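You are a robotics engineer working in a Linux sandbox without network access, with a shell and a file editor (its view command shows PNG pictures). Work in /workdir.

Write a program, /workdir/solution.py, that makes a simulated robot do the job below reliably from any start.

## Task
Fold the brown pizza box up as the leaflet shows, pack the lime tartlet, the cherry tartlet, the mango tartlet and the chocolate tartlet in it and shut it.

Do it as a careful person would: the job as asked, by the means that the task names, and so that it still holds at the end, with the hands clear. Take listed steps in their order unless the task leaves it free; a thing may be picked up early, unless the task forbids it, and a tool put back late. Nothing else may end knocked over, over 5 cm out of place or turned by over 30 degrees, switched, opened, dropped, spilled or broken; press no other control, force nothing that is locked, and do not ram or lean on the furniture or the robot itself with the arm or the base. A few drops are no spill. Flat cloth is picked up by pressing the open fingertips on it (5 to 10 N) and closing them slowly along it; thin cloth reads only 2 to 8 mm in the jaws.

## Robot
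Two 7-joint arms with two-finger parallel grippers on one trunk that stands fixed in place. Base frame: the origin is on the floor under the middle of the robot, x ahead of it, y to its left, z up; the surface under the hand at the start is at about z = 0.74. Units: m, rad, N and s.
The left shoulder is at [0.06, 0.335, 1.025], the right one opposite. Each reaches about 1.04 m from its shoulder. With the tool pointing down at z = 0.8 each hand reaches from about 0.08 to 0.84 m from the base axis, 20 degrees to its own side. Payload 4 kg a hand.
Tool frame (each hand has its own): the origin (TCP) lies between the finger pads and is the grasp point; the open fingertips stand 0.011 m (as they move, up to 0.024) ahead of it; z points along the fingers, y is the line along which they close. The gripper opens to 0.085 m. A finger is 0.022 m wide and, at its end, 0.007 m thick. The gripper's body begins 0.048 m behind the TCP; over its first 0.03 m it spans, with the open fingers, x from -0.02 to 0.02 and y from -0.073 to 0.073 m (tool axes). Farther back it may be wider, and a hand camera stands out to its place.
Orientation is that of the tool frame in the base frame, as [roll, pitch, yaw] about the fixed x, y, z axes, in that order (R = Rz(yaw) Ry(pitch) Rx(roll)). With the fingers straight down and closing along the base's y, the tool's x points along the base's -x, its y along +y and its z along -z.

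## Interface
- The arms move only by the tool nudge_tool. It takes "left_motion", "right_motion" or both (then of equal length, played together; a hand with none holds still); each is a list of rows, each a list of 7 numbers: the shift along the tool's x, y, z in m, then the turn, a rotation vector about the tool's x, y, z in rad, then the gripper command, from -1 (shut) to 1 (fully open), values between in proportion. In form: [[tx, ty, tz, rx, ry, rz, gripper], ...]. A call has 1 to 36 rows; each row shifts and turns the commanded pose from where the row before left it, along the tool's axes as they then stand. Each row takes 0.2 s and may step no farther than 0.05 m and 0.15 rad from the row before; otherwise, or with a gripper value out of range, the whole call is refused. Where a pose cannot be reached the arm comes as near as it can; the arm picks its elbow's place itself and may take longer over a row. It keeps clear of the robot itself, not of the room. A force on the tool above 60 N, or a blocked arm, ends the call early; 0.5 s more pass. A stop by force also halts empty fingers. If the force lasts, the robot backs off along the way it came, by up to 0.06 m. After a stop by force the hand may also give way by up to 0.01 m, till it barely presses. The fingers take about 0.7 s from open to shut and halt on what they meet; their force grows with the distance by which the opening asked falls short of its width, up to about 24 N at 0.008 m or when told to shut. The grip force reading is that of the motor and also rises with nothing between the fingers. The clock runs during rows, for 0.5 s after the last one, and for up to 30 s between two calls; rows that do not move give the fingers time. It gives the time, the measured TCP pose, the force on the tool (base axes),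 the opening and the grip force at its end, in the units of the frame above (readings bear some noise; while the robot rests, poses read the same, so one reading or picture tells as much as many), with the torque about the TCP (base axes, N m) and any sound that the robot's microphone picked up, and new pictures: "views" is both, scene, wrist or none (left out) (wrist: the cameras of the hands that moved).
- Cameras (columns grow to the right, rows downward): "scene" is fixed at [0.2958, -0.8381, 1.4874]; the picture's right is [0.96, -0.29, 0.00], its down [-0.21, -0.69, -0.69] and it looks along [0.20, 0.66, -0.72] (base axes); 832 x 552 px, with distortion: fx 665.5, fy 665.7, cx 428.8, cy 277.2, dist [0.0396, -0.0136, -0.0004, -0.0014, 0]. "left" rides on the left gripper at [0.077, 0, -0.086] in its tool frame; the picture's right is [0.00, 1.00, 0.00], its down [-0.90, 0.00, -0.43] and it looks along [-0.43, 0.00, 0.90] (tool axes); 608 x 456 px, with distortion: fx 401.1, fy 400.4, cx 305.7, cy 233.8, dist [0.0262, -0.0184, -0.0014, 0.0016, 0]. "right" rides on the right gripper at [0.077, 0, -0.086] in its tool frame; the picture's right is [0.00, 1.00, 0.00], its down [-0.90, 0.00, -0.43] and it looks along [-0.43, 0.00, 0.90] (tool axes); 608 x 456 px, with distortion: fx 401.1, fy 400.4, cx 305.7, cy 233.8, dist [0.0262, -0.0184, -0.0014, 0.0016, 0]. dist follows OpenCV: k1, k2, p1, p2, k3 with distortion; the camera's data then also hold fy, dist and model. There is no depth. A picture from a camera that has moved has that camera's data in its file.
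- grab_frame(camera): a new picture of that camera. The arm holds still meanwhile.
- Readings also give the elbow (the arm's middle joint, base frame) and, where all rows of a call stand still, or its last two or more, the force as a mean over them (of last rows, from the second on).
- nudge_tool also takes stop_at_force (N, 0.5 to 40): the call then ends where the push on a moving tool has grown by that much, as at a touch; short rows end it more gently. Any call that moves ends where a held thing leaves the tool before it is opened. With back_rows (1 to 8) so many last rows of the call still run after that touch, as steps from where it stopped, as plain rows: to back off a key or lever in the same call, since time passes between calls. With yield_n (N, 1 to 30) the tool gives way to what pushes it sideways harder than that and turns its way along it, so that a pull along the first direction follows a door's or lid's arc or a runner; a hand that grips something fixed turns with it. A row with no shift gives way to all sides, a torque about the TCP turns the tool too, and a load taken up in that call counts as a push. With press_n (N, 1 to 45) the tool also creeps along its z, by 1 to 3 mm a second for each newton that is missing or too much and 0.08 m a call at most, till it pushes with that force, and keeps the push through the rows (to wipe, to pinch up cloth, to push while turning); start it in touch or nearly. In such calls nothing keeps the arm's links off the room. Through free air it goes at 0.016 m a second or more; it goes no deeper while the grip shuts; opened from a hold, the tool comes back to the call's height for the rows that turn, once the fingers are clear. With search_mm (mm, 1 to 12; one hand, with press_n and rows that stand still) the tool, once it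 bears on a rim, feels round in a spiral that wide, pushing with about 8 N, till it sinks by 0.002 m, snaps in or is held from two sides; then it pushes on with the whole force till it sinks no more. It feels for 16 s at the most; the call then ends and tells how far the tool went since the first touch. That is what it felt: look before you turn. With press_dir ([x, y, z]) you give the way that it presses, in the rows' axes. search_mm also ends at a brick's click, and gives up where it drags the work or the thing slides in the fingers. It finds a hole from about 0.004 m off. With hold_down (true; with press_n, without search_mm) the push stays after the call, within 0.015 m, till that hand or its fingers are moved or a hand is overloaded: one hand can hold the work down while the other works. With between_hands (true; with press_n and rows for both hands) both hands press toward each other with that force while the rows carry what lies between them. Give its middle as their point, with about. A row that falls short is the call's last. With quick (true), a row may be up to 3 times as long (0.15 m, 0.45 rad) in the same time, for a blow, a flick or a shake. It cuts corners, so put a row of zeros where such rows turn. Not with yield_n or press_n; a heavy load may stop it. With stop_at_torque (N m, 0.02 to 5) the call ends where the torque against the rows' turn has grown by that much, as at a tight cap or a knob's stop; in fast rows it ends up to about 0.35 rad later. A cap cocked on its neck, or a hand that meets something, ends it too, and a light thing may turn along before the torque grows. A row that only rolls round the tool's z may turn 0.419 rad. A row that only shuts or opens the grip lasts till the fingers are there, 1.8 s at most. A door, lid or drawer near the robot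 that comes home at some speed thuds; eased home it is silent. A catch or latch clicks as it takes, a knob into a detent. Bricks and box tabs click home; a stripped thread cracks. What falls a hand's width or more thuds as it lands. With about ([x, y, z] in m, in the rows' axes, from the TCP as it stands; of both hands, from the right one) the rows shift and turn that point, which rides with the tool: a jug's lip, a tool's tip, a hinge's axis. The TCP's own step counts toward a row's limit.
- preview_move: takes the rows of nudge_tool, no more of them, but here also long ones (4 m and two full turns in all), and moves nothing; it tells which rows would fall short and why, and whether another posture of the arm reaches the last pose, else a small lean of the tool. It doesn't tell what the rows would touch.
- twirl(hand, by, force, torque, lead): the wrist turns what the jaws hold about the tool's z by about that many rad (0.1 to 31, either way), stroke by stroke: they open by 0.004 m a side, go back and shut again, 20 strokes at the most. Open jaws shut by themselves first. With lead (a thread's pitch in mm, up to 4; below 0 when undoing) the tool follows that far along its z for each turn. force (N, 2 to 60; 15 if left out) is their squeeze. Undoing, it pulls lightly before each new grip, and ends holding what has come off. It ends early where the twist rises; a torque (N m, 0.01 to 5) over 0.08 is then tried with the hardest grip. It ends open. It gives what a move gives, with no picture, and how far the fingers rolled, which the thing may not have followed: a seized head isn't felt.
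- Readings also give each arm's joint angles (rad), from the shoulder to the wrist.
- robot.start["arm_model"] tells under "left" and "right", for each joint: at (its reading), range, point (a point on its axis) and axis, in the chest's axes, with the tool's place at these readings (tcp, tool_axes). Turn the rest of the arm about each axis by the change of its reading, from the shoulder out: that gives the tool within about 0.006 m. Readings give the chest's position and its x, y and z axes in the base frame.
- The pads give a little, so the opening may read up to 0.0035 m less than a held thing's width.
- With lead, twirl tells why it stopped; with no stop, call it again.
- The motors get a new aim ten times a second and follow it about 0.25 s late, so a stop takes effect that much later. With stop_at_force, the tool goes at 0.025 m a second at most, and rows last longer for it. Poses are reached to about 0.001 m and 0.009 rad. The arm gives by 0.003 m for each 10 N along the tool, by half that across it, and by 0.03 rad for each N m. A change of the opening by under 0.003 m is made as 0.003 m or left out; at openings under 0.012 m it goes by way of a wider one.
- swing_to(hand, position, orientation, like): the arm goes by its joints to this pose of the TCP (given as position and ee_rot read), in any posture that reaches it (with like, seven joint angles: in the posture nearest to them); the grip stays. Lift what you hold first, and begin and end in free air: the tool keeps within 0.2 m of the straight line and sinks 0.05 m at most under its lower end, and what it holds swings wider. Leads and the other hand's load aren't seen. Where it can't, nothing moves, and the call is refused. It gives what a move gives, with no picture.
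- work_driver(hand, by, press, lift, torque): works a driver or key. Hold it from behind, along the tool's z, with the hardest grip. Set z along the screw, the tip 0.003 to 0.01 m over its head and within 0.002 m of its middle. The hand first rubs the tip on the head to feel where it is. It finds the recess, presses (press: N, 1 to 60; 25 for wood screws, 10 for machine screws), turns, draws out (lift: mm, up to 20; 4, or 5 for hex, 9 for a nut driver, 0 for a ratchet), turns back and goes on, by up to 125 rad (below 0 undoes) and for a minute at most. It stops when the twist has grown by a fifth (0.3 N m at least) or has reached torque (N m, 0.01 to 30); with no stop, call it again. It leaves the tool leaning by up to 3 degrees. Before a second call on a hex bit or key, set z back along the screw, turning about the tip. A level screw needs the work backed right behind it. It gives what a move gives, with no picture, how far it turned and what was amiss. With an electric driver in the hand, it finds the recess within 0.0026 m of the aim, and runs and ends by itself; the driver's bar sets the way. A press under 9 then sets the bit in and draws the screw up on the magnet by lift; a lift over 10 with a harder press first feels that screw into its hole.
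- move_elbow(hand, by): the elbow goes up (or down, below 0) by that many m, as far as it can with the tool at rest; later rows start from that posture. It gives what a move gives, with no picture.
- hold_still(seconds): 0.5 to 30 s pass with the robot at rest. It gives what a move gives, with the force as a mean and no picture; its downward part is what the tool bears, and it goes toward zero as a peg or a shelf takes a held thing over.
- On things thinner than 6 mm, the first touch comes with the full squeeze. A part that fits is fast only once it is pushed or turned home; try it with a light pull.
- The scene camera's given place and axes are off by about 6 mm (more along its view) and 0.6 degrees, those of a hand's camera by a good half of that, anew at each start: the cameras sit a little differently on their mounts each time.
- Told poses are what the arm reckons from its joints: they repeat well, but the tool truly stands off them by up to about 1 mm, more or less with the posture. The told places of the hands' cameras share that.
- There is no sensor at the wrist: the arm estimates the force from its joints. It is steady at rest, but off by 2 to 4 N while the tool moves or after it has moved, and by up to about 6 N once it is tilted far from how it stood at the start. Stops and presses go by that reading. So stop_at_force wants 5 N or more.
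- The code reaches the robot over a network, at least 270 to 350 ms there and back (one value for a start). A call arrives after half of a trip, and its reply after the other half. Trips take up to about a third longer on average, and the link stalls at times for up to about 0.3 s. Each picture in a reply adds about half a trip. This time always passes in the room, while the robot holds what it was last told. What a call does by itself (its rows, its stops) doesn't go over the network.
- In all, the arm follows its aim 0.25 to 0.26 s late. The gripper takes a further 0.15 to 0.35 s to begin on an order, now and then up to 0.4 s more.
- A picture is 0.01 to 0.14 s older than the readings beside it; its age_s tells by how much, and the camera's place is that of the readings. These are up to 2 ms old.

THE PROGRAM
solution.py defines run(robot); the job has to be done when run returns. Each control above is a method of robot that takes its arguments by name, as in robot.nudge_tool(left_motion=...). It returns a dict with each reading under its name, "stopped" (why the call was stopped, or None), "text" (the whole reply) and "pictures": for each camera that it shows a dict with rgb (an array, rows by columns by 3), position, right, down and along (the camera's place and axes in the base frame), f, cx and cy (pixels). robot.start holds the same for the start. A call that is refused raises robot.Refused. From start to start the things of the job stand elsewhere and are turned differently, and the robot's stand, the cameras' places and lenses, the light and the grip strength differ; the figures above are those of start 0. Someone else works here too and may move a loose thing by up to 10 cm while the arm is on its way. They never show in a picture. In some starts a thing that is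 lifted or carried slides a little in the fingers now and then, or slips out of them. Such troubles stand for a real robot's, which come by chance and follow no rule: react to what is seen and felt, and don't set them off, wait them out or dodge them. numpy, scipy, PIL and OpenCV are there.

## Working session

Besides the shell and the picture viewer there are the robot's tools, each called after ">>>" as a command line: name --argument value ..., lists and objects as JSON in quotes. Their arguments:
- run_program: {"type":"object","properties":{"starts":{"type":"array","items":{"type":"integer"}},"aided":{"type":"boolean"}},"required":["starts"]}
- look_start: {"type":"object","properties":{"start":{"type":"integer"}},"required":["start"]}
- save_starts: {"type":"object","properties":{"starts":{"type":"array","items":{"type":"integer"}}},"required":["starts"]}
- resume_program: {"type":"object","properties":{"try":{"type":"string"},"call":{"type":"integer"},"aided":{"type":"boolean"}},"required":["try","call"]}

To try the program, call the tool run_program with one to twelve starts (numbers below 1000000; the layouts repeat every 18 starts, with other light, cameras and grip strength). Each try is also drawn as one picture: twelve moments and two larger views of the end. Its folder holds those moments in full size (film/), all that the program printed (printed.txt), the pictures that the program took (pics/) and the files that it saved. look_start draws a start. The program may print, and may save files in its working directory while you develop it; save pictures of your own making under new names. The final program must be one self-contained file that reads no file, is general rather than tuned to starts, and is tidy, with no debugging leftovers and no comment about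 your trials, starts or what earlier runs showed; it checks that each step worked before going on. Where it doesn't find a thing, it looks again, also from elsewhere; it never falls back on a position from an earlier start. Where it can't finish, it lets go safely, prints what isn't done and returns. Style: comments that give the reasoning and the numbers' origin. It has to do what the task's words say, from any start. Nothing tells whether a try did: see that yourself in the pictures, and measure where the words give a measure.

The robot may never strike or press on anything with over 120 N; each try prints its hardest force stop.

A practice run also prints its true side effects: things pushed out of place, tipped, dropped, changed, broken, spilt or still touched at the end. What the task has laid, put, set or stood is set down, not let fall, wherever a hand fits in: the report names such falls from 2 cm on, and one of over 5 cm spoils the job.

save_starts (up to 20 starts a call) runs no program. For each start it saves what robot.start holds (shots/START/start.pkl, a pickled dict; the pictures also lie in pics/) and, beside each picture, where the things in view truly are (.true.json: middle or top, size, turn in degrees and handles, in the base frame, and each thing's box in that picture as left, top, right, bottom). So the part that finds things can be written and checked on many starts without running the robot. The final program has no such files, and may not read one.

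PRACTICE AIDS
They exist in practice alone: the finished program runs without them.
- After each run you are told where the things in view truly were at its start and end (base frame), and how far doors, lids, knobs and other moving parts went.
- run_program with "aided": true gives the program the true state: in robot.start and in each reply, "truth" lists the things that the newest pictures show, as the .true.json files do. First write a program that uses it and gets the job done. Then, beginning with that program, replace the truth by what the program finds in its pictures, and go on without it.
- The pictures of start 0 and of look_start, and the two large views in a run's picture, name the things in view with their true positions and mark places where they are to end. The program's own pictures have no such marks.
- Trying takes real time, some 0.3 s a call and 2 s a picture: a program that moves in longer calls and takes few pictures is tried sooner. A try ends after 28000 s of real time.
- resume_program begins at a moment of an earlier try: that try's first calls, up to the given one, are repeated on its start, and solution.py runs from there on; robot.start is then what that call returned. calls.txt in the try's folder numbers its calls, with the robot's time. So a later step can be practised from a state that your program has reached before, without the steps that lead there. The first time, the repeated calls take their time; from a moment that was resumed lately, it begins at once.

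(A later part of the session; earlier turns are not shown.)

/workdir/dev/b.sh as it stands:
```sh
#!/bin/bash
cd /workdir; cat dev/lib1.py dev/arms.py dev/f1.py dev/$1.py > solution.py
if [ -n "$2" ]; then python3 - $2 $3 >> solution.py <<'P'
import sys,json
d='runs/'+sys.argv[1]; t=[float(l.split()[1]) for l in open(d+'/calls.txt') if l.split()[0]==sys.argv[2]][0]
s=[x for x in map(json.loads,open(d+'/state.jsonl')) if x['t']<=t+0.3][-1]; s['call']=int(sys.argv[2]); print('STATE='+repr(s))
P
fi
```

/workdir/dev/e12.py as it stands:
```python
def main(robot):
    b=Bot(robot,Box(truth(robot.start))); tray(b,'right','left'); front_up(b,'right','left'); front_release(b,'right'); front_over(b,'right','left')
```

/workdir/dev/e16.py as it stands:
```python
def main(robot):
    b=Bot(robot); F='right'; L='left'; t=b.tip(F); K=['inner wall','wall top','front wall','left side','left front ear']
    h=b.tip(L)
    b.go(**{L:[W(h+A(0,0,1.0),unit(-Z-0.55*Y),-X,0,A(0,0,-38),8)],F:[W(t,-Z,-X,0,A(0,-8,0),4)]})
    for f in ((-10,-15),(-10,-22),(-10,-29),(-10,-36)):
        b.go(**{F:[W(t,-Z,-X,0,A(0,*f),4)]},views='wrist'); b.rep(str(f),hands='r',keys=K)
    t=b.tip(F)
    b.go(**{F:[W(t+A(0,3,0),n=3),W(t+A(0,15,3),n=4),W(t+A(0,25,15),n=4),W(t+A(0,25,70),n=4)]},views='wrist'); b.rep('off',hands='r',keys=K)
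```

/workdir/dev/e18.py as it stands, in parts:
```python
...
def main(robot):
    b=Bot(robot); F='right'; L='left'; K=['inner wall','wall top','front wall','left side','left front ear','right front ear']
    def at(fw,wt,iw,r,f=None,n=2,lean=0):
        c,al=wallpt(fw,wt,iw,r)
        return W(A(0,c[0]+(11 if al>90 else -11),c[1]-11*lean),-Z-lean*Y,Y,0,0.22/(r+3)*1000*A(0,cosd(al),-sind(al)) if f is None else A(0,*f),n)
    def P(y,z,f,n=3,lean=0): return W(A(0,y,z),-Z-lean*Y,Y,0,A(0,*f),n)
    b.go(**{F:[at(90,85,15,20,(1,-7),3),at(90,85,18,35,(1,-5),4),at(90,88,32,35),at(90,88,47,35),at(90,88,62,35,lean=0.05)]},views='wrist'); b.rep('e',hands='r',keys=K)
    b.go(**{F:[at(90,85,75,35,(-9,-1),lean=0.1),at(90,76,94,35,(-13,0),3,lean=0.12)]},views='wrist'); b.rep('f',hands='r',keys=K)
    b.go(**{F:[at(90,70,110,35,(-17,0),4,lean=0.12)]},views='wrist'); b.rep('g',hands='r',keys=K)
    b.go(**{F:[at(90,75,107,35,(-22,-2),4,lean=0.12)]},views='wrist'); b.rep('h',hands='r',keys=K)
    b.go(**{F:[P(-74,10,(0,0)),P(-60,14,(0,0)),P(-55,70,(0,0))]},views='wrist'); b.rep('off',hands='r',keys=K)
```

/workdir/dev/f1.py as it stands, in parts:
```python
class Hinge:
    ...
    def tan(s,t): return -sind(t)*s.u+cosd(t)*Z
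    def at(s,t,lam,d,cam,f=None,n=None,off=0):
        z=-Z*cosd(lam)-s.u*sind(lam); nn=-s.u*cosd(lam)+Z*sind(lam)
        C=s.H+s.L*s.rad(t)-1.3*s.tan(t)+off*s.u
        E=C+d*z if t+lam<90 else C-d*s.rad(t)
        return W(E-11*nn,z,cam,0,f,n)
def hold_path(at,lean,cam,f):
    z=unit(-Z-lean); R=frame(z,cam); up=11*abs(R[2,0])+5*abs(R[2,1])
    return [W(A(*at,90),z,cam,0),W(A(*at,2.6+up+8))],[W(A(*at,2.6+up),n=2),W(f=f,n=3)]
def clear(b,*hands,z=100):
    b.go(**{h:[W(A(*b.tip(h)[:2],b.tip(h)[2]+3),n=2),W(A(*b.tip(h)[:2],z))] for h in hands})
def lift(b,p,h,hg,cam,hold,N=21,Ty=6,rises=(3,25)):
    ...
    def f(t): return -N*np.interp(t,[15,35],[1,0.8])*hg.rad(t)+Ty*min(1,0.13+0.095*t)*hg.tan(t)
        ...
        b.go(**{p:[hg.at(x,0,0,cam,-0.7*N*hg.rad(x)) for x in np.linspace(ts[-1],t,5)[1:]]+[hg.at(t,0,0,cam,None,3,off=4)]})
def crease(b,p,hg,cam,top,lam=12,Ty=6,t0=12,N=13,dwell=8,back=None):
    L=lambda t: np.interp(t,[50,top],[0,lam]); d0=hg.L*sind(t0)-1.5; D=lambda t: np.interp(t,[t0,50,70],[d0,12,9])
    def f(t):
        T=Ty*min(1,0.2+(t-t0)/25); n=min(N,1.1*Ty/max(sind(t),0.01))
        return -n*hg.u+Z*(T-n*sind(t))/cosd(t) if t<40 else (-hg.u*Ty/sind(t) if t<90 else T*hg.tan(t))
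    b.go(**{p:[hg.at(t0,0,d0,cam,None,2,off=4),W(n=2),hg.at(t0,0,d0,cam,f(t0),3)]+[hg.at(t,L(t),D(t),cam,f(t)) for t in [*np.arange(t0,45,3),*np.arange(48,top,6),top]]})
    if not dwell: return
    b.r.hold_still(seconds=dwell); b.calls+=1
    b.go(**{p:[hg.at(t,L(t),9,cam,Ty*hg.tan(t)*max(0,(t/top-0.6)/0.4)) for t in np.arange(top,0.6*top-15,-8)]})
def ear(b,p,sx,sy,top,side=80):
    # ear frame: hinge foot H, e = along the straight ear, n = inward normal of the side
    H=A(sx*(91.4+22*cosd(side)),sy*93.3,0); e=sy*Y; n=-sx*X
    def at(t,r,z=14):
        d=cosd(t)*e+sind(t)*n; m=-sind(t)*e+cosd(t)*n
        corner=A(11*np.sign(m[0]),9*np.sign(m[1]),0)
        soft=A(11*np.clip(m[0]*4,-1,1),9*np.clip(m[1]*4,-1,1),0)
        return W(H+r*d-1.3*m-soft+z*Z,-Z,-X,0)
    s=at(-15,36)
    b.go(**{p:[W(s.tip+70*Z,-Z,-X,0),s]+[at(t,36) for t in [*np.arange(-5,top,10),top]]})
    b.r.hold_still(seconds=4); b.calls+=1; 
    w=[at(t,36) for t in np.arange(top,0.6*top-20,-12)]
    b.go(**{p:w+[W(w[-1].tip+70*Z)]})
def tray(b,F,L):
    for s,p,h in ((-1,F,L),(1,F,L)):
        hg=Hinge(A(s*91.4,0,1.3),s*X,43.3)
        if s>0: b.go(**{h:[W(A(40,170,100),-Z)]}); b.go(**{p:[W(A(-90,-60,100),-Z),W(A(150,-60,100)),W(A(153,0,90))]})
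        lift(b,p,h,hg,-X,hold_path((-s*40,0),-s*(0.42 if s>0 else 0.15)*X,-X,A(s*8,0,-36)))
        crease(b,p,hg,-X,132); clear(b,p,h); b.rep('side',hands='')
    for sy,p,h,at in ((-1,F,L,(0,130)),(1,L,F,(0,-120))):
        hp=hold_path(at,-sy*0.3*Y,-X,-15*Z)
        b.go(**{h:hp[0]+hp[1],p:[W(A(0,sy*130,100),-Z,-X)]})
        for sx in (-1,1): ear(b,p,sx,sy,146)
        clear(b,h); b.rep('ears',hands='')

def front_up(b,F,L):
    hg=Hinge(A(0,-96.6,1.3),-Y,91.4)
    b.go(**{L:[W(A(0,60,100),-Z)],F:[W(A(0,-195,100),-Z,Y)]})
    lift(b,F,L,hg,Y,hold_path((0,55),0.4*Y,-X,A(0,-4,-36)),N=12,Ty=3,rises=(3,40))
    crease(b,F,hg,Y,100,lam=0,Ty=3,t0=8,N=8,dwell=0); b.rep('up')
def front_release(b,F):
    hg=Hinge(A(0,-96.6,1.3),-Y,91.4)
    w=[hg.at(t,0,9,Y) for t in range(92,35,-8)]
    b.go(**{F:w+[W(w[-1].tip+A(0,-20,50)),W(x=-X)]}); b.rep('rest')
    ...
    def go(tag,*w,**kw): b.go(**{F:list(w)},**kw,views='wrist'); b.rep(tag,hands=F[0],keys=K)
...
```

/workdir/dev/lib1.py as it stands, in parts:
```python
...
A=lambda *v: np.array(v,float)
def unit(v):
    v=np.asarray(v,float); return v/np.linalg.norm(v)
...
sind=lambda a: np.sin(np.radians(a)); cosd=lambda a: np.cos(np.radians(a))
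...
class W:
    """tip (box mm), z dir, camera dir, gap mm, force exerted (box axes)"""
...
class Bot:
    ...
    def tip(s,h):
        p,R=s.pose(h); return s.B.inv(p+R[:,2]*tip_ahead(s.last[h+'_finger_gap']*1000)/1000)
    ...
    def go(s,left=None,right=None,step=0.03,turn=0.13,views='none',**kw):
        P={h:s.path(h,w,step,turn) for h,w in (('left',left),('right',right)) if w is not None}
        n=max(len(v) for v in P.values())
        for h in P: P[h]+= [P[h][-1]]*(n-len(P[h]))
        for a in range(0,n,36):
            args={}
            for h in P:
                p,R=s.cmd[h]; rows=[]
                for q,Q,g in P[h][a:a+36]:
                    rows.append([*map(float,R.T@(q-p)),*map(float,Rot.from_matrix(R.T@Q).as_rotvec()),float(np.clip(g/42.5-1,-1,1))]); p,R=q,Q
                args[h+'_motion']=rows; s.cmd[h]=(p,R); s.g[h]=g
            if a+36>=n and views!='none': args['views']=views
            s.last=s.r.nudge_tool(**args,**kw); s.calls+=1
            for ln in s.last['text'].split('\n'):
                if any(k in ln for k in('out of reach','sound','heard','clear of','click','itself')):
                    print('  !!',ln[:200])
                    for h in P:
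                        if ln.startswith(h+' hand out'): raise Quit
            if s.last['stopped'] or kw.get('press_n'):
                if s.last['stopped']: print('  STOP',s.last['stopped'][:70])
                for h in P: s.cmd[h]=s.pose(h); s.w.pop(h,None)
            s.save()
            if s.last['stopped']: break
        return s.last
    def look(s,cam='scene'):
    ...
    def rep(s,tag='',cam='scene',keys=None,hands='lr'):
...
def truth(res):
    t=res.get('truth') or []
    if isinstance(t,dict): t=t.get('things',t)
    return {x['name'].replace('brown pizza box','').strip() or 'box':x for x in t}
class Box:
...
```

```bash
cd /workdir
python3 - <<'E'
s=open('dev/f1.py').read()
s=s.replace("else T*hg.tan(t))","else (T+1.15*max(0,t-135))*hg.tan(t))")
s=s.replace("*np.arange(48,top,6),top]]})","*np.arange(48,top,6),top,top,top]]})")
s=s.replace("    b.r.hold_still(seconds=dwell); b.calls+=1\n","    b.r.hold_still(seconds=dwell); b.calls+=1; b.rep('top',hands=p[0])\n")
s=s.replace("crease(b,p,hg,-X,132)","crease(b,p,hg,-X,147)").replace("side=80","side=86").replace("s=at(-15,36)","s=at(-42,36)").replace("np.arange(-5,top,10)","np.arange(-30,top,10)")
s=s.replace("hold_path((0,55),0.4*Y,-X,A(0,-4,-36))","hold_path((0,40),0.4*Y,-X,A(0,-4,-36))")
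open('dev/f1.py','w').write(s)
s=open('dev/lib1.py').read()
s=s.replace("            if s.last['stopped']: break\n","            if s.last['stopped']:\n                if 'passed its limit' in s.last['stopped']: s.rep('limit'); raise Quit\n                break\n")
open('dev/lib1.py','w').write(s)
open('dev/e20.py','w').write("def main(robot):\n    b=Bot(robot,Box(truth(robot.start))); tray(b,'right','left'); front_up(b,'right','left'); front_release(b,'right')\n")
E
dev/b.sh e20
```

```text
(no output)
```

>>> run_program --starts '[1]' --aided true

```text
start 1: the program ran to its end; ended at 198 s after 57 calls; force stops 0; side effects: pie box is still touched; picture: runs/041_start1/film.png
truly, at the start (base frame, m): brown pizza box middle [0.507, -0.097, 0.741], turned 6.0 degrees; lime tartlet middle [0.431, 0.328, 0.755], turned 153.0 degrees; brown pizza box inside top [0.507, -0.095, 0.743], turned 6.0 degrees; cherry tartlet middle [0.34, -0.35, 0.755], turned 63.0 degrees; mango tartlet middle [0.617, 0.35, 0.755], turned -73.0 degrees; chocolate tartlet middle [0.653, -0.421, 0.755], turned 80.0 degrees; brown pizza box front wall middle [0.52, -0.215, 0.741], turned to -0.0 degrees (shut 90.0, open 0.0); brown pizza box wall top middle [0.522, -0.239, 0.741], turned to 0.0 degrees (shut 90.0, open 0.0); brown pizza box inner wall middle [0.525, -0.264, 0.741], turned to 0.0 degrees (shut 90.0, open 0.0); brown pizza box left front ear middle [0.407, -0.228, 0.741], turned to -0.0 degrees (shut 90.0, open 0.0); brown pizza box right front ear middle [0.632, -0.205, 0.741], turned to -0.0 degrees (shut 90.0, open 0.0); brown pizza box left side middle [0.395, -0.109, 0.741], turned to 0.0 degrees (shut 90.0, open 0.0); brown pizza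 box right side middle [0.62, -0.085, 0.741], turned to 0.0 degrees (shut 90.0, open 0.0); brown pizza box lid middle [0.483, 0.133, 0.741], turned to 0.0 degrees (shut 90.0, open 0.0); brown pizza box left lid wing middle [0.38, 0.125, 0.741], turned to 0.0 degrees (shut 90.0, open 0.0); brown pizza box lid flap middle [0.472, 0.241, 0.741], turned to 0.0 degrees (shut 90.0, open 0.0)
truly, at the end (base frame, m): brown pizza box middle [0.499, -0.121, 0.741], turned 8.0 degrees; lime tartlet middle [0.431, 0.328, 0.755], turned 153.0 degrees; brown pizza box inside top [0.499, -0.119, 0.743], turned 8.0 degrees; cherry tartlet middle [0.34, -0.35, 0.755], turned 63.0 degrees; mango tartlet middle [0.617, 0.35, 0.755], turned -73.0 degrees; chocolate tartlet middle [0.653, -0.421, 0.755], turned 80.0 degrees; brown pizza box back wall middle [0.483, -0.004, 0.741], turned to 0.3 degrees (shut 90.0, open 0.0); brown pizza box right back ear middle [0.555, -0.005, 0.762], turned to 55.0 degrees (shut 90.0, open 0.0); brown pizza box left back ear middle [0.418, -0.037, 0.764], turned to 87.7 degrees (shut 90.0, open 0.0); brown pizza box right side middle [0.589, -0.108, 0.763], turned to 92.0 degrees (shut 90.0, open 0.0); brown pizza box inner wall middle [0.523, -0.287, 0.742], turned to 0.1 degrees (shut 90.0, open 0.0); brown pizza box wall top middle [0.519, -0.263, 0.742], turned to -0.1 degrees (shut 90.0, open 0.0); brown pizza box left side middle [0.407, -0.134, 0.763], turned to 86.2 degrees (shut 90.0, open 0.0); brown pizza box front wall middle [0.516, -0.238, 0.742], turned to -0.0 degrees (shut 90.0, open 0.0); brown pizza box right front ear middle [0.582, -0.219, 0.762], turned to 55.1 degrees (shut 90.0, open 0.0); brown pizza box left front ear middle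 [0.447, -0.227, 0.765], turned to 81.2 degrees (shut 90.0, open 0.0)
truly, parts that move: brown pizza box front wall turns from 90 (shut) to 0 (open) degrees: -0 at the start, -1.3 to 0.4 on the way, -0 at the end; brown pizza box wall top turns from 90 (shut) to 0 (open) degrees: 0 at the start, -0.1 to 1.4 on the way, -0.1 at the end; brown pizza box inner wall turns from 90 (shut) to 0 (open) degrees: 0 at the start, 0 to 0.4 on the way, 0.1 at the end; brown pizza box left front ear turns from 90 (shut) to 0 (open) degrees: -0 at the start, -57.4 to 141.3 on the way, 81.2 at the end; brown pizza box right front ear turns from 90 (shut) to 0 (open) degrees: -0 at the start, -74.6 to 94.3 on the way, 55.1 at the end; brown pizza box left side turns from 90 (shut) to 0 (open) degrees: 0 at the start, 0 to 154.1 on the way, 86.2 at the end; brown pizza box right side turns from 90 (shut) to 0 (open) degrees: 0 at the start, 0 to 159.4 on the way, 92 at the end; brown pizza box lid turns from 90 (shut) to 0 (open) degrees: 0 at the start, 0 to 0.3 on the way, 0.1 at the end
[9] top |r [-72.6   0.4  17.4] F[ 11.7   1.5 -12.9] ls=154.1 lbe=-57.4 lfe=-57.4 box[ 1.  -0.1] 6.0
[12] side ls=91.5 lfe=-30.7 lbe=-30.7 box[0. 0.] 6.0
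[24] top |r [69.7  0.1 15.5] F[-11.6  -0.5 -12.5] rs=159.4 ls=91.5 rbe=-74.6 rfe=-74.6 lbe=-30.7 lfe=-30.7 box[-2.   0.2] 6.0
[27] side rs=94.8 ls=91.4 rfe=-42.0 rbe=-42.0 lbe=-30.7 lfe=-30.7 box[-1.9  1.2] 6.0
[36] ears rfe=94.3 rbe=-42.0 lbe=-30.6 rs=94.6 lfe=81.5 box[ 1.4 12.9] 8.0
[45] ears rbe=55.0 rfe=55.1 lfe=81.2 rs=92.0 box[-10.5 -23. ] 8.0
[54] up |l [-0.7 39.5  2.7] F[ -1.2  -3.3 -30.7] |r [ -0.2 -92.5  82.8] F[-0.1  1.   0.4] rbe=55.0 lbe=87.7 rs=92.0 rfe=55.1 lfe=81.2 ls=86.2 box[-10.5 -23. ] 8.0
[56] rest |l [-0.7 39.4  2.7] F[ -0.8  -3.1 -30.9] |r [  -0.4 -202.3   95.5] F[0.7 0.3 0.5] rbe=55.0 lbe=87.7 rs=92.0 ls=86.2 rfe=55.1 lfe=81.2 box[-10.5 -23. ] 8.0
```

```bash
cd /workdir
python3 - <<'E'
s=open('dev/f1.py').read()
s=s.replace("(T+1.15*max(0,t-135))","(T+0.6*max(0,t-131))").replace("crease(b,p,hg,-X,147)","crease(b,p,hg,-X,142)")
s=s.replace("    if not dwell: return\n","""    if not dwell: return
    aim=top
    for k in range(3):
        e=b.tip(p)+11*(-hg.u*cosd(lam)+Z*sind(lam))-hg.H; now=np.degrees(np.arctan2(e[2],e@hg.u)+1.3/np.hypot(e[2],e@hg.u)); print('  now',round(now,1))
        if now>top-1: break
        aim+=top-now; b.go(**{p:[hg.at(aim,lam,9,cam,f(top),2),W(n=2)]})
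""").replace("[*np.arange(t0,45,3),*np.arange(48,top,6),top,top,top]]})","[*np.arange(t0,45,3),*np.arange(48,top-3,6),top-3,top-3,top-3]]})").replace("aim=top\n","aim=top-3\n")
open('dev/f1.py','w').write(s)
E
dev/b.sh e20
```

```text
(no output)
```

>>> run_program --starts '[1]' --aided true

```text
start 1: the program ran to its end; ended at 202 s after 59 calls; force stops 0; side effects: pie box is still touched; picture: runs/042_start1/film.png
truly, at the start (base frame, m): brown pizza box middle [0.507, -0.097, 0.741], turned 6.0 degrees; lime tartlet middle [0.431, 0.328, 0.755], turned 153.0 degrees; brown pizza box inside top [0.507, -0.095, 0.743], turned 6.0 degrees; cherry tartlet middle [0.34, -0.35, 0.755], turned 63.0 degrees; mango tartlet middle [0.617, 0.35, 0.755], turned -73.0 degrees; chocolate tartlet middle [0.653, -0.421, 0.755], turned 80.0 degrees; brown pizza box front wall middle [0.52, -0.215, 0.741], turned to -0.0 degrees (shut 90.0, open 0.0); brown pizza box wall top middle [0.522, -0.239, 0.741], turned to 0.0 degrees (shut 90.0, open 0.0); brown pizza box inner wall middle [0.525, -0.264, 0.741], turned to 0.0 degrees (shut 90.0, open 0.0); brown pizza box left front ear middle [0.407, -0.228, 0.741], turned to -0.0 degrees (shut 90.0, open 0.0); brown pizza box right front ear middle [0.632, -0.205, 0.741], turned to -0.0 degrees (shut 90.0, open 0.0); brown pizza box left side middle [0.395, -0.109, 0.741], turned to 0.0 degrees (shut 90.0, open 0.0); brown pizza box right side middle [0.62, -0.085, 0.741], turned to 0.0 degrees (shut 90.0, open 0.0); brown pizza box lid middle [0.483, 0.133, 0.741], turned to 0.0 degrees (shut 90.0, open 0.0); brown pizza box left lid wing middle [0.38, 0.125, 0.741], turned to 0.0 degrees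 (shut 90.0, open 0.0); brown pizza box lid flap middle [0.472, 0.241, 0.741], turned to 0.0 degrees (shut 90.0, open 0.0)
truly, at the end (base frame, m): brown pizza box middle [0.506, -0.096, 0.741], turned 6.0 degrees; lime tartlet middle [0.431, 0.328, 0.755], turned 153.0 degrees; brown pizza box inside top [0.506, -0.095, 0.743], turned 6.0 degrees; cherry tartlet middle [0.34, -0.35, 0.755], turned 63.0 degrees; mango tartlet middle [0.617, 0.35, 0.755], turned -73.0 degrees; chocolate tartlet middle [0.653, -0.421, 0.755], turned 80.0 degrees; brown pizza box back wall middle [0.494, 0.021, 0.741], turned to 0.2 degrees (shut 90.0, open 0.0); brown pizza box right back ear middle [0.566, 0.006, 0.766], turned to 83.6 degrees (shut 90.0, open 0.0); brown pizza box left back ear middle [0.426, -0.008, 0.766], turned to 82.7 degrees (shut 90.0, open 0.0); brown pizza box inner wall middle [0.52, -0.239, 0.794], turned to 1.4 degrees (shut 90.0, open 0.0); brown pizza box right side middle [0.6, -0.087, 0.763], turned to 81.6 degrees (shut 90.0, open 0.0); brown pizza box left side middle [0.412, -0.106, 0.763], turned to 82.1 degrees (shut 90.0, open 0.0); brown pizza box wall top middle [0.519, -0.227, 0.773], turned to 16.1 degrees (shut 90.0, open 0.0); brown pizza box front wall middle [0.517, -0.209, 0.756], turned to 41.3 degrees (shut 90.0, open 0.0); brown pizza box right front ear middle [0.583, -0.185, 0.767], turned to 84.3 degrees (shut 90.0, open 0.0); brown pizza box left front ear middle [0.448, -0.2, 0.766], turned to 80.9 degrees (shut 90.0, open 0.0)
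truly, parts that move: brown pizza box front wall turns from 90 (shut) to 0 (open) degrees: -0 at the start, -0.1 to 82 on the way, 41.3 at the end; brown pizza box wall top turns from 90 (shut) to 0 (open) degrees: 0 at the start, 0 to 30 on the way, 16.1 at the end; brown pizza box inner wall turns from 90 (shut) to 0 (open) degrees: 0 at the start, 0 to 11.6 on the way, 1.4 at the end; brown pizza box left front ear turns from 90 (shut) to 0 (open) degrees: -0 at the start, -22.9 to 140.1 on the way, 80.9 at the end; brown pizza box right front ear turns from 90 (shut) to 0 (open) degrees: -0 at the start, -24.2 to 145.2 on the way, 84.3 at the end; brown pizza box left side turns from 90 (shut) to 0 (open) degrees: 0 at the start, 0 to 144.2 on the way, 82.1 at the end; brown pizza box right side turns from 90 (shut) to 0 (open) degrees: 0 at the start, 0 to 144.7 on the way, 81.6 at the end; brown pizza box lid turns from 90 (shut) to 0 (open) degrees: 0 at the start, 0 to 0.3 on the way, 0 at the end
  now 139.2
  now 142.1
[10] top |r [-75.3  -0.1  20.7] F[ 7.8  0.7 -8.2] ls=144.2 lbe=-22.8 lfe=-22.9 box[ 1.  -0.1] 6.0
[13] side ls=85.7 lfe=-9.7 lbe=-9.7 box[0. 0.] 6.0
  now 140.3
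  now 142.0
[26] top |r [73.4 -0.4 20.9] F[-8.2 -0.1 -7.7] rs=144.7 ls=85.7 rbe=-24.2 rfe=-24.2 lbe=-9.7 lfe=-9.7 box[-1.   0.1] 6.0
[29] side rs=86.0 ls=85.7 rbe=-10.6 rfe=-10.6 lbe=-9.7 lfe=-9.7 box[-1.   0.1] 6.0
[38] ears rfe=84.3 rbe=-10.6 lbe=-9.7 rs=83.4 lfe=80.8 box[-1.   0.1] 6.0
[47] ears rbe=83.6 rfe=84.3 lfe=80.8 rs=81.6 lbe=82.7 box[-1.   0.1] 6.0
[56] up |l [-0.5 40.5  2.5] F[ -3.   -3.2 -30.5] |r [  0.1 -92.9  83.3] F[ 0.4  2.6 -1.6] iw=7.8 wt=29.9 rbe=83.6 fw=82.0 lbe=82.7 rfe=87.9 rs=81.6 lfe=88.0 ls=82.1 box[-0.9  1.1] 6.0
[58] rest |l [-0.6 40.4  2.5] F[ -2.8  -3.  -30.4] |r [  -0.6 -202.6   95.1] F[-0.6  1.5  1.7] rbe=83.6 lbe=82.7 rs=81.6 ls=82.1 wt=16.1 fw=41.3 rfe=84.3 lfe=80.9 box[-0.9  1.1] 6.0
```

```bash
cd /workdir
python3 - <<'E'
s=open('dev/e18.py').read()
s=s.replace("at(90,85,18,35,(1,-5),4),at(90,88,32,35),at(90,88,47,35),at(90,88,62,35,lean=0.05)","at(90,85,15,38,(3,-4),4),at(90,85,35,38),at(90,85,50,38),at(90,85,62,38,lean=0.05)")
s=s.replace("at(90,85,75,35,(-9,-1),lean=0.1),at(90,76,94,35,(-13,0),3,lean=0.12)]}","at(90,85,75,36,(-9,3),lean=0.1),at(90,76,94,36,(-14,6),3,lean=0.12)],L:[W(h,unit(-Z-0.4*Y),-X,0,A(0,9,-42),5)]}")
s=s.replace("at(90,70,110,35,(-17,0),4,lean=0.12)]}","at(90,70,110,36,(-19,8),4,lean=0.12)],L:[W(f=A(0,13,-42),n=4)]}")
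s=s.replace("at(90,75,107,35,(-22,-2),4,lean=0.12)","at(90,70,112,36,(-25,10),4,lean=0.12)")
s=s.replace("    def at(","    h=b.tip(L)\n    def at(")
open('dev/e18.py','w').write(s)
E
dev/b.sh e18 037_start1 60
```

```text
(no output)
```

>>> resume_program --try "037_start1" --call 60 --aided true

```text
start 1: the program ran to its end; ended at 218 s after 10 calls; force stops 0; side effects: pie box is still touched; picture: runs/043_start1/film.png
truly, at the start (base frame, m): brown pizza box middle [0.507, -0.097, 0.741], turned 6.0 degrees; lime tartlet middle [0.431, 0.328, 0.755], turned 153.0 degrees; brown pizza box inside top [0.507, -0.095, 0.743], turned 6.0 degrees; cherry tartlet middle [0.34, -0.35, 0.755], turned 63.0 degrees; mango tartlet middle [0.617, 0.35, 0.755], turned -73.0 degrees; chocolate tartlet middle [0.653, -0.421, 0.755], turned 80.0 degrees; brown pizza box front wall middle [0.52, -0.215, 0.741], turned to -0.0 degrees (shut 90.0, open 0.0); brown pizza box wall top middle [0.522, -0.239, 0.741], turned to 0.0 degrees (shut 90.0, open 0.0); brown pizza box inner wall middle [0.525, -0.264, 0.741], turned to 0.0 degrees (shut 90.0, open 0.0); brown pizza box left front ear middle [0.407, -0.228, 0.741], turned to -0.0 degrees (shut 90.0, open 0.0); brown pizza box right front ear middle [0.632, -0.205, 0.741], turned to -0.0 degrees (shut 90.0, open 0.0); brown pizza box left side middle [0.395, -0.109, 0.741], turned to 0.0 degrees (shut 90.0, open 0.0); brown pizza box right side middle [0.62, -0.085, 0.741], turned to 0.0 degrees (shut 90.0, open 0.0); brown pizza box lid middle [0.483, 0.133, 0.741], turned to 0.0 degrees (shut 90.0, open 0.0); brown pizza box left lid wing middle [0.38, 0.125, 0.741], turned to 0.0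 degrees (shut 90.0, open 0.0); brown pizza box lid flap middle [0.472, 0.241, 0.741], turned to 0.0 degrees (shut 90.0, open 0.0)
truly, at the end (base frame, m): brown pizza box middle [0.506, -0.097, 0.741], turned 6.0 degrees; lime tartlet middle [0.431, 0.328, 0.755], turned 153.0 degrees; brown pizza box inside top [0.506, -0.095, 0.743], turned 6.0 degrees; cherry tartlet middle [0.34, -0.35, 0.755], turned 63.0 degrees; mango tartlet middle [0.617, 0.35, 0.755], turned -73.0 degrees; chocolate tartlet middle [0.653, -0.421, 0.755], turned 80.0 degrees; brown pizza box back wall middle [0.493, 0.021, 0.741], turned to 0.5 degrees (shut 90.0, open 0.0); brown pizza box inner wall middle [0.517, -0.198, 0.79], turned to 50.5 degrees (shut 90.0, open 0.0); brown pizza box left back ear middle [0.424, -0.009, 0.767], turned to 83.0 degrees (shut 90.0, open 0.0); brown pizza box wall top middle [0.519, -0.219, 0.778], turned to 55.5 degrees (shut 90.0, open 0.0); brown pizza box front wall middle [0.518, -0.206, 0.758], turned to 51.2 degrees (shut 90.0, open 0.0); brown pizza box right front ear middle [0.584, -0.185, 0.767], turned to 84.2 degrees (shut 90.0, open 0.0); brown pizza box left front ear middle [0.447, -0.201, 0.768], turned to 81.5 degrees (shut 90.0, open 0.0); brown pizza box right side middle [0.6, -0.087, 0.763], turned to 80.1 degrees (shut 90.0, open 0.0); brown pizza box left side middle [0.411, -0.107, 0.763], turned to 79.4 degrees (shut 90.0, open 0.0); brown pizza box lid middle [0.481, 0.133, 0.742], turned to -0.5 degrees (shut 90.0, open 0.0)
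truly, parts that move: brown pizza box front wall turns from 90 (shut) to 0 (open) degrees: -0 at the start, -0 to 91.1 on the way, 51.2 at the end; brown pizza box wall top turns from 90 (shut) to 0 (open) degrees: 0 at the start, 0 to 97.6 on the way, 55.5 at the end; brown pizza box inner wall turns from 90 (shut) to 0 (open) degrees: 0 at the start, 0 to 95.1 on the way, 50.5 at the end; brown pizza box left front ear turns from 90 (shut) to 0 (open) degrees: -0 at the start, -0 to 81.5 on the way, 81.5 at the end; brown pizza box right front ear turns from 90 (shut) to 0 (open) degrees: -0 at the start, -0 to 104 on the way, 84.2 at the end; brown pizza box left side turns from 90 (shut) to 0 (open) degrees: 0 at the start, 0 to 90.9 on the way, 79.4 at the end; brown pizza box right side turns from 90 (shut) to 0 (open) degrees: 0 at the start, 0 to 91 on the way, 80.1 at the end; brown pizza box lid turns from 90 (shut) to 0 (open) degrees: 0 at the start, -0.5 to 0 on the way, -0.5 at the end
[61] e |r [ -2.2 -56.8  13. ] F[ 0.4 -4.6 -0.9] iw=50.5 wt=97.5 fw=88.2 rfe=89.5 ls=90.1 box[-1.9  1.2] 6.0
[63] f |r [ -1.7 -64.8  13.1] F[  3.1 -21.2  -0.4] iw=61.8 wt=96.3 fw=88.5 ls=90.0 box[-1.9  1.2] 6.0
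[65] g |r [ -0.6 -68.6  16.1] F[  1.9 -25.2  -0.3] iw=78.7 wt=85.1 fw=88.3 ls=89.8 box[-1.   0.1] 6.0
[67] h |r [ -0.3 -73.5  16.7] F[  3.7 -29.9  -2.5] iw=95.1 wt=75.0 fw=88.7 ls=89.7 box[-1.1 -0.9] 6.0
[69] off |r [ -0.6 -55.3  70.7] F[ 1.   1.3 -0.4] iw=50.5 wt=55.5 fw=51.2 rfe=84.2 lfe=81.5 ls=79.4 box[-1.   0.1] 6.0
```

```bash
cd /workdir
cat > dev/e16.py <<'E'
def main(robot):
    b=Bot(robot); F='right'; L='left'; t=b.tip(F); K=['inner wall','wall top','front wall','left side','left front ear']
    h=b.tip(L); z=unit(-Z-0.12*Y)
    b.go(**{L:[W(h+A(0,0,1.0),unit(-Z-0.6*Y),-X,0,A(0,4,-38),8)],F:[W(t+A(0,-2,0),z,-X,0,A(0,-10,0),8)]}); b.rep('lean',hands='r',keys=K)
    t=b.tip(F); t[2]=6
    for f in ((-13,-12),(-13,-22),(-13,-30),(-13,-40)):
        b.go(**{F:[W(t,z,-X,0,A(0,*f),4)]},views='wrist'); b.rep(str(f),hands='r',keys=K)
    t=b.tip(F)
    b.go(**{F:[W(t+A(0,3,0),n=3),W(t+A(0,15,3),n=4),W(t+A(0,25,15),n=4),W(t+A(0,25,70),n=4)]},views='wrist'); b.rep('off',hands='r',keys=K)
E
dev/b.sh e16 032_start1 67
```

```text
(no output)
```

>>> resume_program --try "032_start1" --call 67 --aided true

```text
start 1: the program ran to its end; ended at 227 s after 12 calls; force stops 0; side effects: pie box is still touched; picture: runs/044_start1/film.png
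truly, at the start (base frame, m): brown pizza box middle [0.507, -0.097, 0.741], turned 6.0 degrees; lime tartlet middle [0.431, 0.328, 0.755], turned 153.0 degrees; brown pizza box inside top [0.507, -0.095, 0.743], turned 6.0 degrees; cherry tartlet middle [0.34, -0.35, 0.755], turned 63.0 degrees; mango tartlet middle [0.617, 0.35, 0.755], turned -73.0 degrees; chocolate tartlet middle [0.653, -0.421, 0.755], turned 80.0 degrees; brown pizza box front wall middle [0.52, -0.215, 0.741], turned to -0.0 degrees (shut 90.0, open 0.0); brown pizza box wall top middle [0.522, -0.239, 0.741], turned to 0.0 degrees (shut 90.0, open 0.0); brown pizza box inner wall middle [0.525, -0.264, 0.741], turned to 0.0 degrees (shut 90.0, open 0.0); brown pizza box left front ear middle [0.407, -0.228, 0.741], turned to -0.0 degrees (shut 90.0, open 0.0); brown pizza box right front ear middle [0.632, -0.205, 0.741], turned to -0.0 degrees (shut 90.0, open 0.0); brown pizza box left side middle [0.395, -0.109, 0.741], turned to 0.0 degrees (shut 90.0, open 0.0); brown pizza box right side middle [0.62, -0.085, 0.741], turned to 0.0 degrees (shut 90.0, open 0.0); brown pizza box lid middle [0.483, 0.133, 0.741], turned to 0.0 degrees (shut 90.0, open 0.0); brown pizza box left lid wing middle [0.38, 0.125, 0.741], turned to 0.0 degrees (shut 90.0, open 0.0); brown pizza box lid flap middle [0.472, 0.241, 0.741], turned to 0.0 degrees (shut 90.0, open 0.0)
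truly, at the end (base frame, m): brown pizza box middle [0.506, -0.102, 0.741], turned 6.0 degrees; lime tartlet middle [0.431, 0.328, 0.755], turned 153.0 degrees; brown pizza box inside top [0.506, -0.1, 0.743], turned 6.0 degrees; cherry tartlet middle [0.34, -0.35, 0.755], turned 63.0 degrees; mango tartlet middle [0.617, 0.35, 0.755], turned -73.0 degrees; chocolate tartlet middle [0.653, -0.421, 0.755], turned 80.0 degrees; brown pizza box wall top middle [0.516, -0.195, 0.785], turned to 81.0 degrees (shut 90.0, open 0.0); brown pizza box back wall middle [0.493, 0.016, 0.741], turned to 0.2 degrees (shut 90.0, open 0.0); brown pizza box inner wall middle [0.515, -0.191, 0.764], turned to 97.9 degrees (shut 90.0, open 0.0); brown pizza box left back ear middle [0.428, -0.014, 0.763], turned to 83.0 degrees (shut 90.0, open 0.0); brown pizza box front wall middle [0.516, -0.198, 0.763], turned to 89.4 degrees (shut 90.0, open 0.0); brown pizza box right side middle [0.597, -0.092, 0.763], turned to 88.7 degrees (shut 90.0, open 0.0); brown pizza box left side middle [0.414, -0.112, 0.763], turned to 88.7 degrees (shut 90.0, open 0.0); brown pizza box left front ear middle [0.451, -0.202, 0.764], turned to 89.5 degrees (shut 90.0, open 0.0); brown pizza box right front ear middle [0.58, -0.188, 0.764], turned to 89.5 degrees (shut 90.0, open 0.0); brown pizza box lid middle [0.481, 0.128, 0.742], turned to -0.2 degrees (shut 90.0, open 0.0)
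truly, parts that move: brown pizza box front wall turns from 90 (shut) to 0 (open) degrees: -0 at the start, -0 to 90.3 on the way, 89.4 at the end; brown pizza box wall top turns from 90 (shut) to 0 (open) degrees: 0 at the start, 0 to 81.4 on the way, 81 at the end; brown pizza box inner wall turns from 90 (shut) to 0 (open) degrees: 0 at the start, 0 to 116.2 on the way, 97.9 at the end; brown pizza box left front ear turns from 90 (shut) to 0 (open) degrees: -0 at the start, -0 to 89.5 on the way, 89.5 at the end; brown pizza box right front ear turns from 90 (shut) to 0 (open) degrees: -0 at the start, -0 to 89.8 on the way, 89.5 at the end; brown pizza box left side turns from 90 (shut) to 0 (open) degrees: 0 at the start, 0 to 88.7 on the way, 88.7 at the end; brown pizza box right side turns from 90 (shut) to 0 (open) degrees: 0 at the start, 0 to 88.7 on the way, 88.7 at the end; brown pizza box lid turns from 90 (shut) to 0 (open) degrees: 0 at the start, -0.2 to 0 on the way, -0.2 at the end
[68] lean |r [ -1.8 -82.1  10. ] F[ -4.3 -10.1   4.9] iw=116.0 wt=63.6 fw=90.3 ls=87.9 box[-1.5 -4.9] 6.0
[70] (-13, -12) |r [ -2.4 -82.2   6.2] F[ -1.3 -13.2  -9.9] iw=116.1 fw=90.3 wt=63.6 ls=87.9 box[-1.5 -4.9] 6.0
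[72] (-13, -22) |r [ -2.4 -82.3   5.8] F[ -1.6 -14.5 -18.1] iw=114.0 fw=90.2 wt=65.8 ls=87.9 box[-1.5 -4.9] 6.0
[74] (-13, -30) |r [ -2.5 -82.6   4.6] F[ -2.  -15.1 -24.9] iw=102.6 fw=89.6 wt=77.8 ls=88.5 box[-1.5 -4.9] 6.0
  !! heard: click, click
[76] (-13, -40) |r [ -2.7 -82.4   3.9] F[ -2.8 -14.5 -32.7] iw=99.1 fw=89.5 wt=81.4 ls=88.6 box[-1.5 -4.9] 6.0
[78] off |r [ -2.8 -58.9  75.1] F[0.7 0.5 0.6] wt=81.0 iw=97.9 fw=89.4 ls=88.7 lfe=89.5 box[-1.5 -4.9] 6.0
```

```bash
cd /workdir
cat > dev/f2.py <<'E'
def wings(b,P,H,y=243,top=156):
    for s in (-1,1):
        hg=Hinge(A(s*87,y,1.3),s*X,35.5)
        if s>0: b.go(**{H:[W(A(40,y-170,110),-Z)]}); b.go(**{P:[W(A(-90,y+60,100),-Z),W(A(140,y+60,100)),W(A(143,y,90))]})
        lift(b,P,H,hg,-X,hold_path((-s*40,y),-s*(0.42 if s>0 else 0.15)*X,-X,A(s*8,0,-36)),rises=(3,20))
        crease(b,P,hg,-X,top,ears=0); clear(b,P,H); b.rep('wing',hands='',keys=LK)
LK=['left lid wing','right lid wing','lid flap','lid','back wall','left back ear','right back ear']
def flap(b,P,H,top=118):
    hg=Hinge(A(0,322.7,1.3),Y,35)
    b.go(**{H:[W(A(0,165,100),-Z)],P:[W(A(100,375,100),-Z),W(A(0,375,100),-Z,-Y)]})
    lift(b,P,H,hg,-Y,hold_path((0,175),-0.4*Y,-X,A(0,8,-36)),rises=(3,20))
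    crease(b,P,hg,-Y,top,ears=0); clear(b,P,H); b.rep('flap',hands='',keys=LK)
E
sed -i 's/def crease(b,p,hg,cam,top,lam=12,/def crease(b,p,hg,cam,top,ears=0.6,lam=12,/; s/(T+0.6\*max(0,t-131))/(T+ears*max(0,t-131))/' dev/f1.py
sed -i 's#dev/f1.py dev/\$1.py#dev/f1.py dev/f2.py dev/$1.py#' dev/b.sh
cat > dev/e21.py <<'E'
def main(robot):
    b=Bot(robot); P='left'; H='right'
    b.go(left=[W(b.tip(P)+A(0,0,4),n=3),W(A(0,40,110),-Z),W(A(-140,243,110))],right=[W(A(0,-60,110),-Z)])
    b.go(right=[W(A(40,150,110),-Z)])
    wings(b,P,H); flap(b,P,H)
E
dev/b.sh e21 044_start1 78
```

```text
(no output)
```

>>> resume_program --try "044_start1" --call 78 --aided true

```text
start 1: the program ran to its end; ended at 370 s after 44 calls; force stops 0; side effects: none; picture: runs/045_start1/film.png
truly, at the start (base frame, m): brown pizza box middle [0.507, -0.097, 0.741], turned 6.0 degrees; lime tartlet middle [0.431, 0.328, 0.755], turned 153.0 degrees; brown pizza box inside top [0.507, -0.095, 0.743], turned 6.0 degrees; cherry tartlet middle [0.34, -0.35, 0.755], turned 63.0 degrees; mango tartlet middle [0.617, 0.35, 0.755], turned -73.0 degrees; chocolate tartlet middle [0.653, -0.421, 0.755], turned 80.0 degrees; brown pizza box front wall middle [0.52, -0.215, 0.741], turned to -0.0 degrees (shut 90.0, open 0.0); brown pizza box wall top middle [0.522, -0.239, 0.741], turned to 0.0 degrees (shut 90.0, open 0.0); brown pizza box inner wall middle [0.525, -0.264, 0.741], turned to 0.0 degrees (shut 90.0, open 0.0); brown pizza box left front ear middle [0.407, -0.228, 0.741], turned to -0.0 degrees (shut 90.0, open 0.0); brown pizza box right front ear middle [0.632, -0.205, 0.741], turned to -0.0 degrees (shut 90.0, open 0.0); brown pizza box left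 side middle [0.395, -0.109, 0.741], turned to 0.0 degrees (shut 90.0, open 0.0); brown pizza box right side middle [0.62, -0.085, 0.741], turned to 0.0 degrees (shut 90.0, open 0.0); brown pizza box lid middle [0.483, 0.133, 0.741], turned to 0.0 degrees (shut 90.0, open 0.0); brown pizza box left lid wing middle [0.38, 0.125, 0.741], turned to 0.0 degrees (shut 90.0, open 0.0); brown pizza box lid flap middle [0.472, 0.241, 0.741], turned to 0.0 degrees (shut 90.0, open 0.0)
truly, at the end (base frame, m): brown pizza box middle [0.505, -0.103, 0.742], turned 6.0 degrees; lime tartlet middle [0.431, 0.328, 0.755], turned 153.0 degrees; brown pizza box inside top [0.505, -0.101, 0.743], turned 6.0 degrees; cherry tartlet middle [0.34, -0.35, 0.755], turned 63.0 degrees; mango tartlet middle [0.617, 0.35, 0.755], turned -73.0 degrees; chocolate tartlet middle [0.653, -0.421, 0.755], turned 80.0 degrees; brown pizza box lid flap middle [0.468, 0.226, 0.757], turned to 62.3 degrees (shut 90.0, open 0.0); brown pizza box back wall middle [0.492, 0.015, 0.742], turned to -0.1 degrees (shut 90.0, open 0.0); brown pizza box lid middle [0.479, 0.127, 0.741], turned to 0.1 degrees (shut 90.0, open 0.0); brown pizza box right back ear middle [0.562, 0.0, 0.764], turned to 83.8 degrees (shut 90.0, open 0.0); brown pizza box left back ear middle [0.427, -0.015, 0.764], turned to 82.9 degrees (shut 90.0, open 0.0); brown pizza box left lid wing middle [0.394, 0.121, 0.758], turned to 93.6 degrees (shut 90.0, open 0.0); brown pizza box right lid wing middle [0.582, 0.142, 0.742], turned to 0.7 degrees (shut 90.0, open 0.0); brown pizza box right side middle [0.596, -0.092, 0.763], turned to 88.6 degrees (shut 90.0, open 0.0); brown pizza box left side middle [0.413, -0.113, 0.763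], turned to 88.6 degrees (shut 90.0, open 0.0); brown pizza box wall top middle [0.515, -0.196, 0.785], turned to 80.8 degrees (shut 90.0, open 0.0)
truly, parts that move: brown pizza box front wall turns from 90 (shut) to 0 (open) degrees: -0 at the start, -0 to 90.3 on the way, 89.4 at the end; brown pizza box wall top turns from 90 (shut) to 0 (open) degrees: 0 at the start, 0 to 81.4 on the way, 80.8 at the end; brown pizza box inner wall turns from 90 (shut) to 0 (open) degrees: 0 at the start, 0 to 116.2 on the way, 98.1 at the end; brown pizza box left front ear turns from 90 (shut) to 0 (open) degrees: -0 at the start, -0 to 89.5 on the way, 89.5 at the end; brown pizza box right front ear turns from 90 (shut) to 0 (open) degrees: -0 at the start, -0 to 89.8 on the way, 89.5 at the end; brown pizza box left side turns from 90 (shut) to 0 (open) degrees: 0 at the start, 0 to 88.7 on the way, 88.6 at the end; brown pizza box right side turns from 90 (shut) to 0 (open) degrees: 0 at the start, 0 to 88.7 on the way, 88.6 at the end; brown pizza box lid turns from 90 (shut) to 0 (open) degrees: 0 at the start, -0.2 to 0.2 on the way, 0.1 at the end
  now 153.3
  now 156.3
[90] top |l [-76.9 242.7  10.6] F[ 0.3  1.2 -5. ] llw=156.7 rbe=83.8 lbe=83.0 ls=88.6 rs=88.6 iw=97.9 rfe=89.5 lfe=89.5 box[-1.3 -2.9] 6.0
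[93] wing llw=93.7 lid=0.0 rlw=0.4 lf=0.2 rbe=83.8 bw=-0.0 lbe=83.0 box[-2.4 -3.8] 6.0
  now 163.6
[105] top |l [ 70.2 244.1   8.5] F[-1.3 -1.2  0.6] llw=93.7 lbe=83.0 rbe=83.8 rs=88.6 ls=88.6 iw=98.0 lfe=89.5 box[-2.4 -3.8] 6.0
[108] wing llw=93.7 rlw=0.7 lid=0.1 lf=0.3 lbe=83.0 bw=-0.1 rbe=83.8 box[-2.5 -4.8] 6.0
  now 117.1
[118] top |l [ -0.5 322.1  24.1] F[-0.5 -4.  -2.4] rbe=83.8 lbe=82.9 llw=93.6 rs=88.6 ls=88.6 iw=98.1 wt=80.8 fw=89.4 box[-2.5 -4.8] 6.0
[121] flap lf=62.3 bw=-0.1 lid=0.1 rbe=83.8 lbe=82.9 llw=93.6 rlw=0.7 box[-2.6 -5.8] 6.0
```

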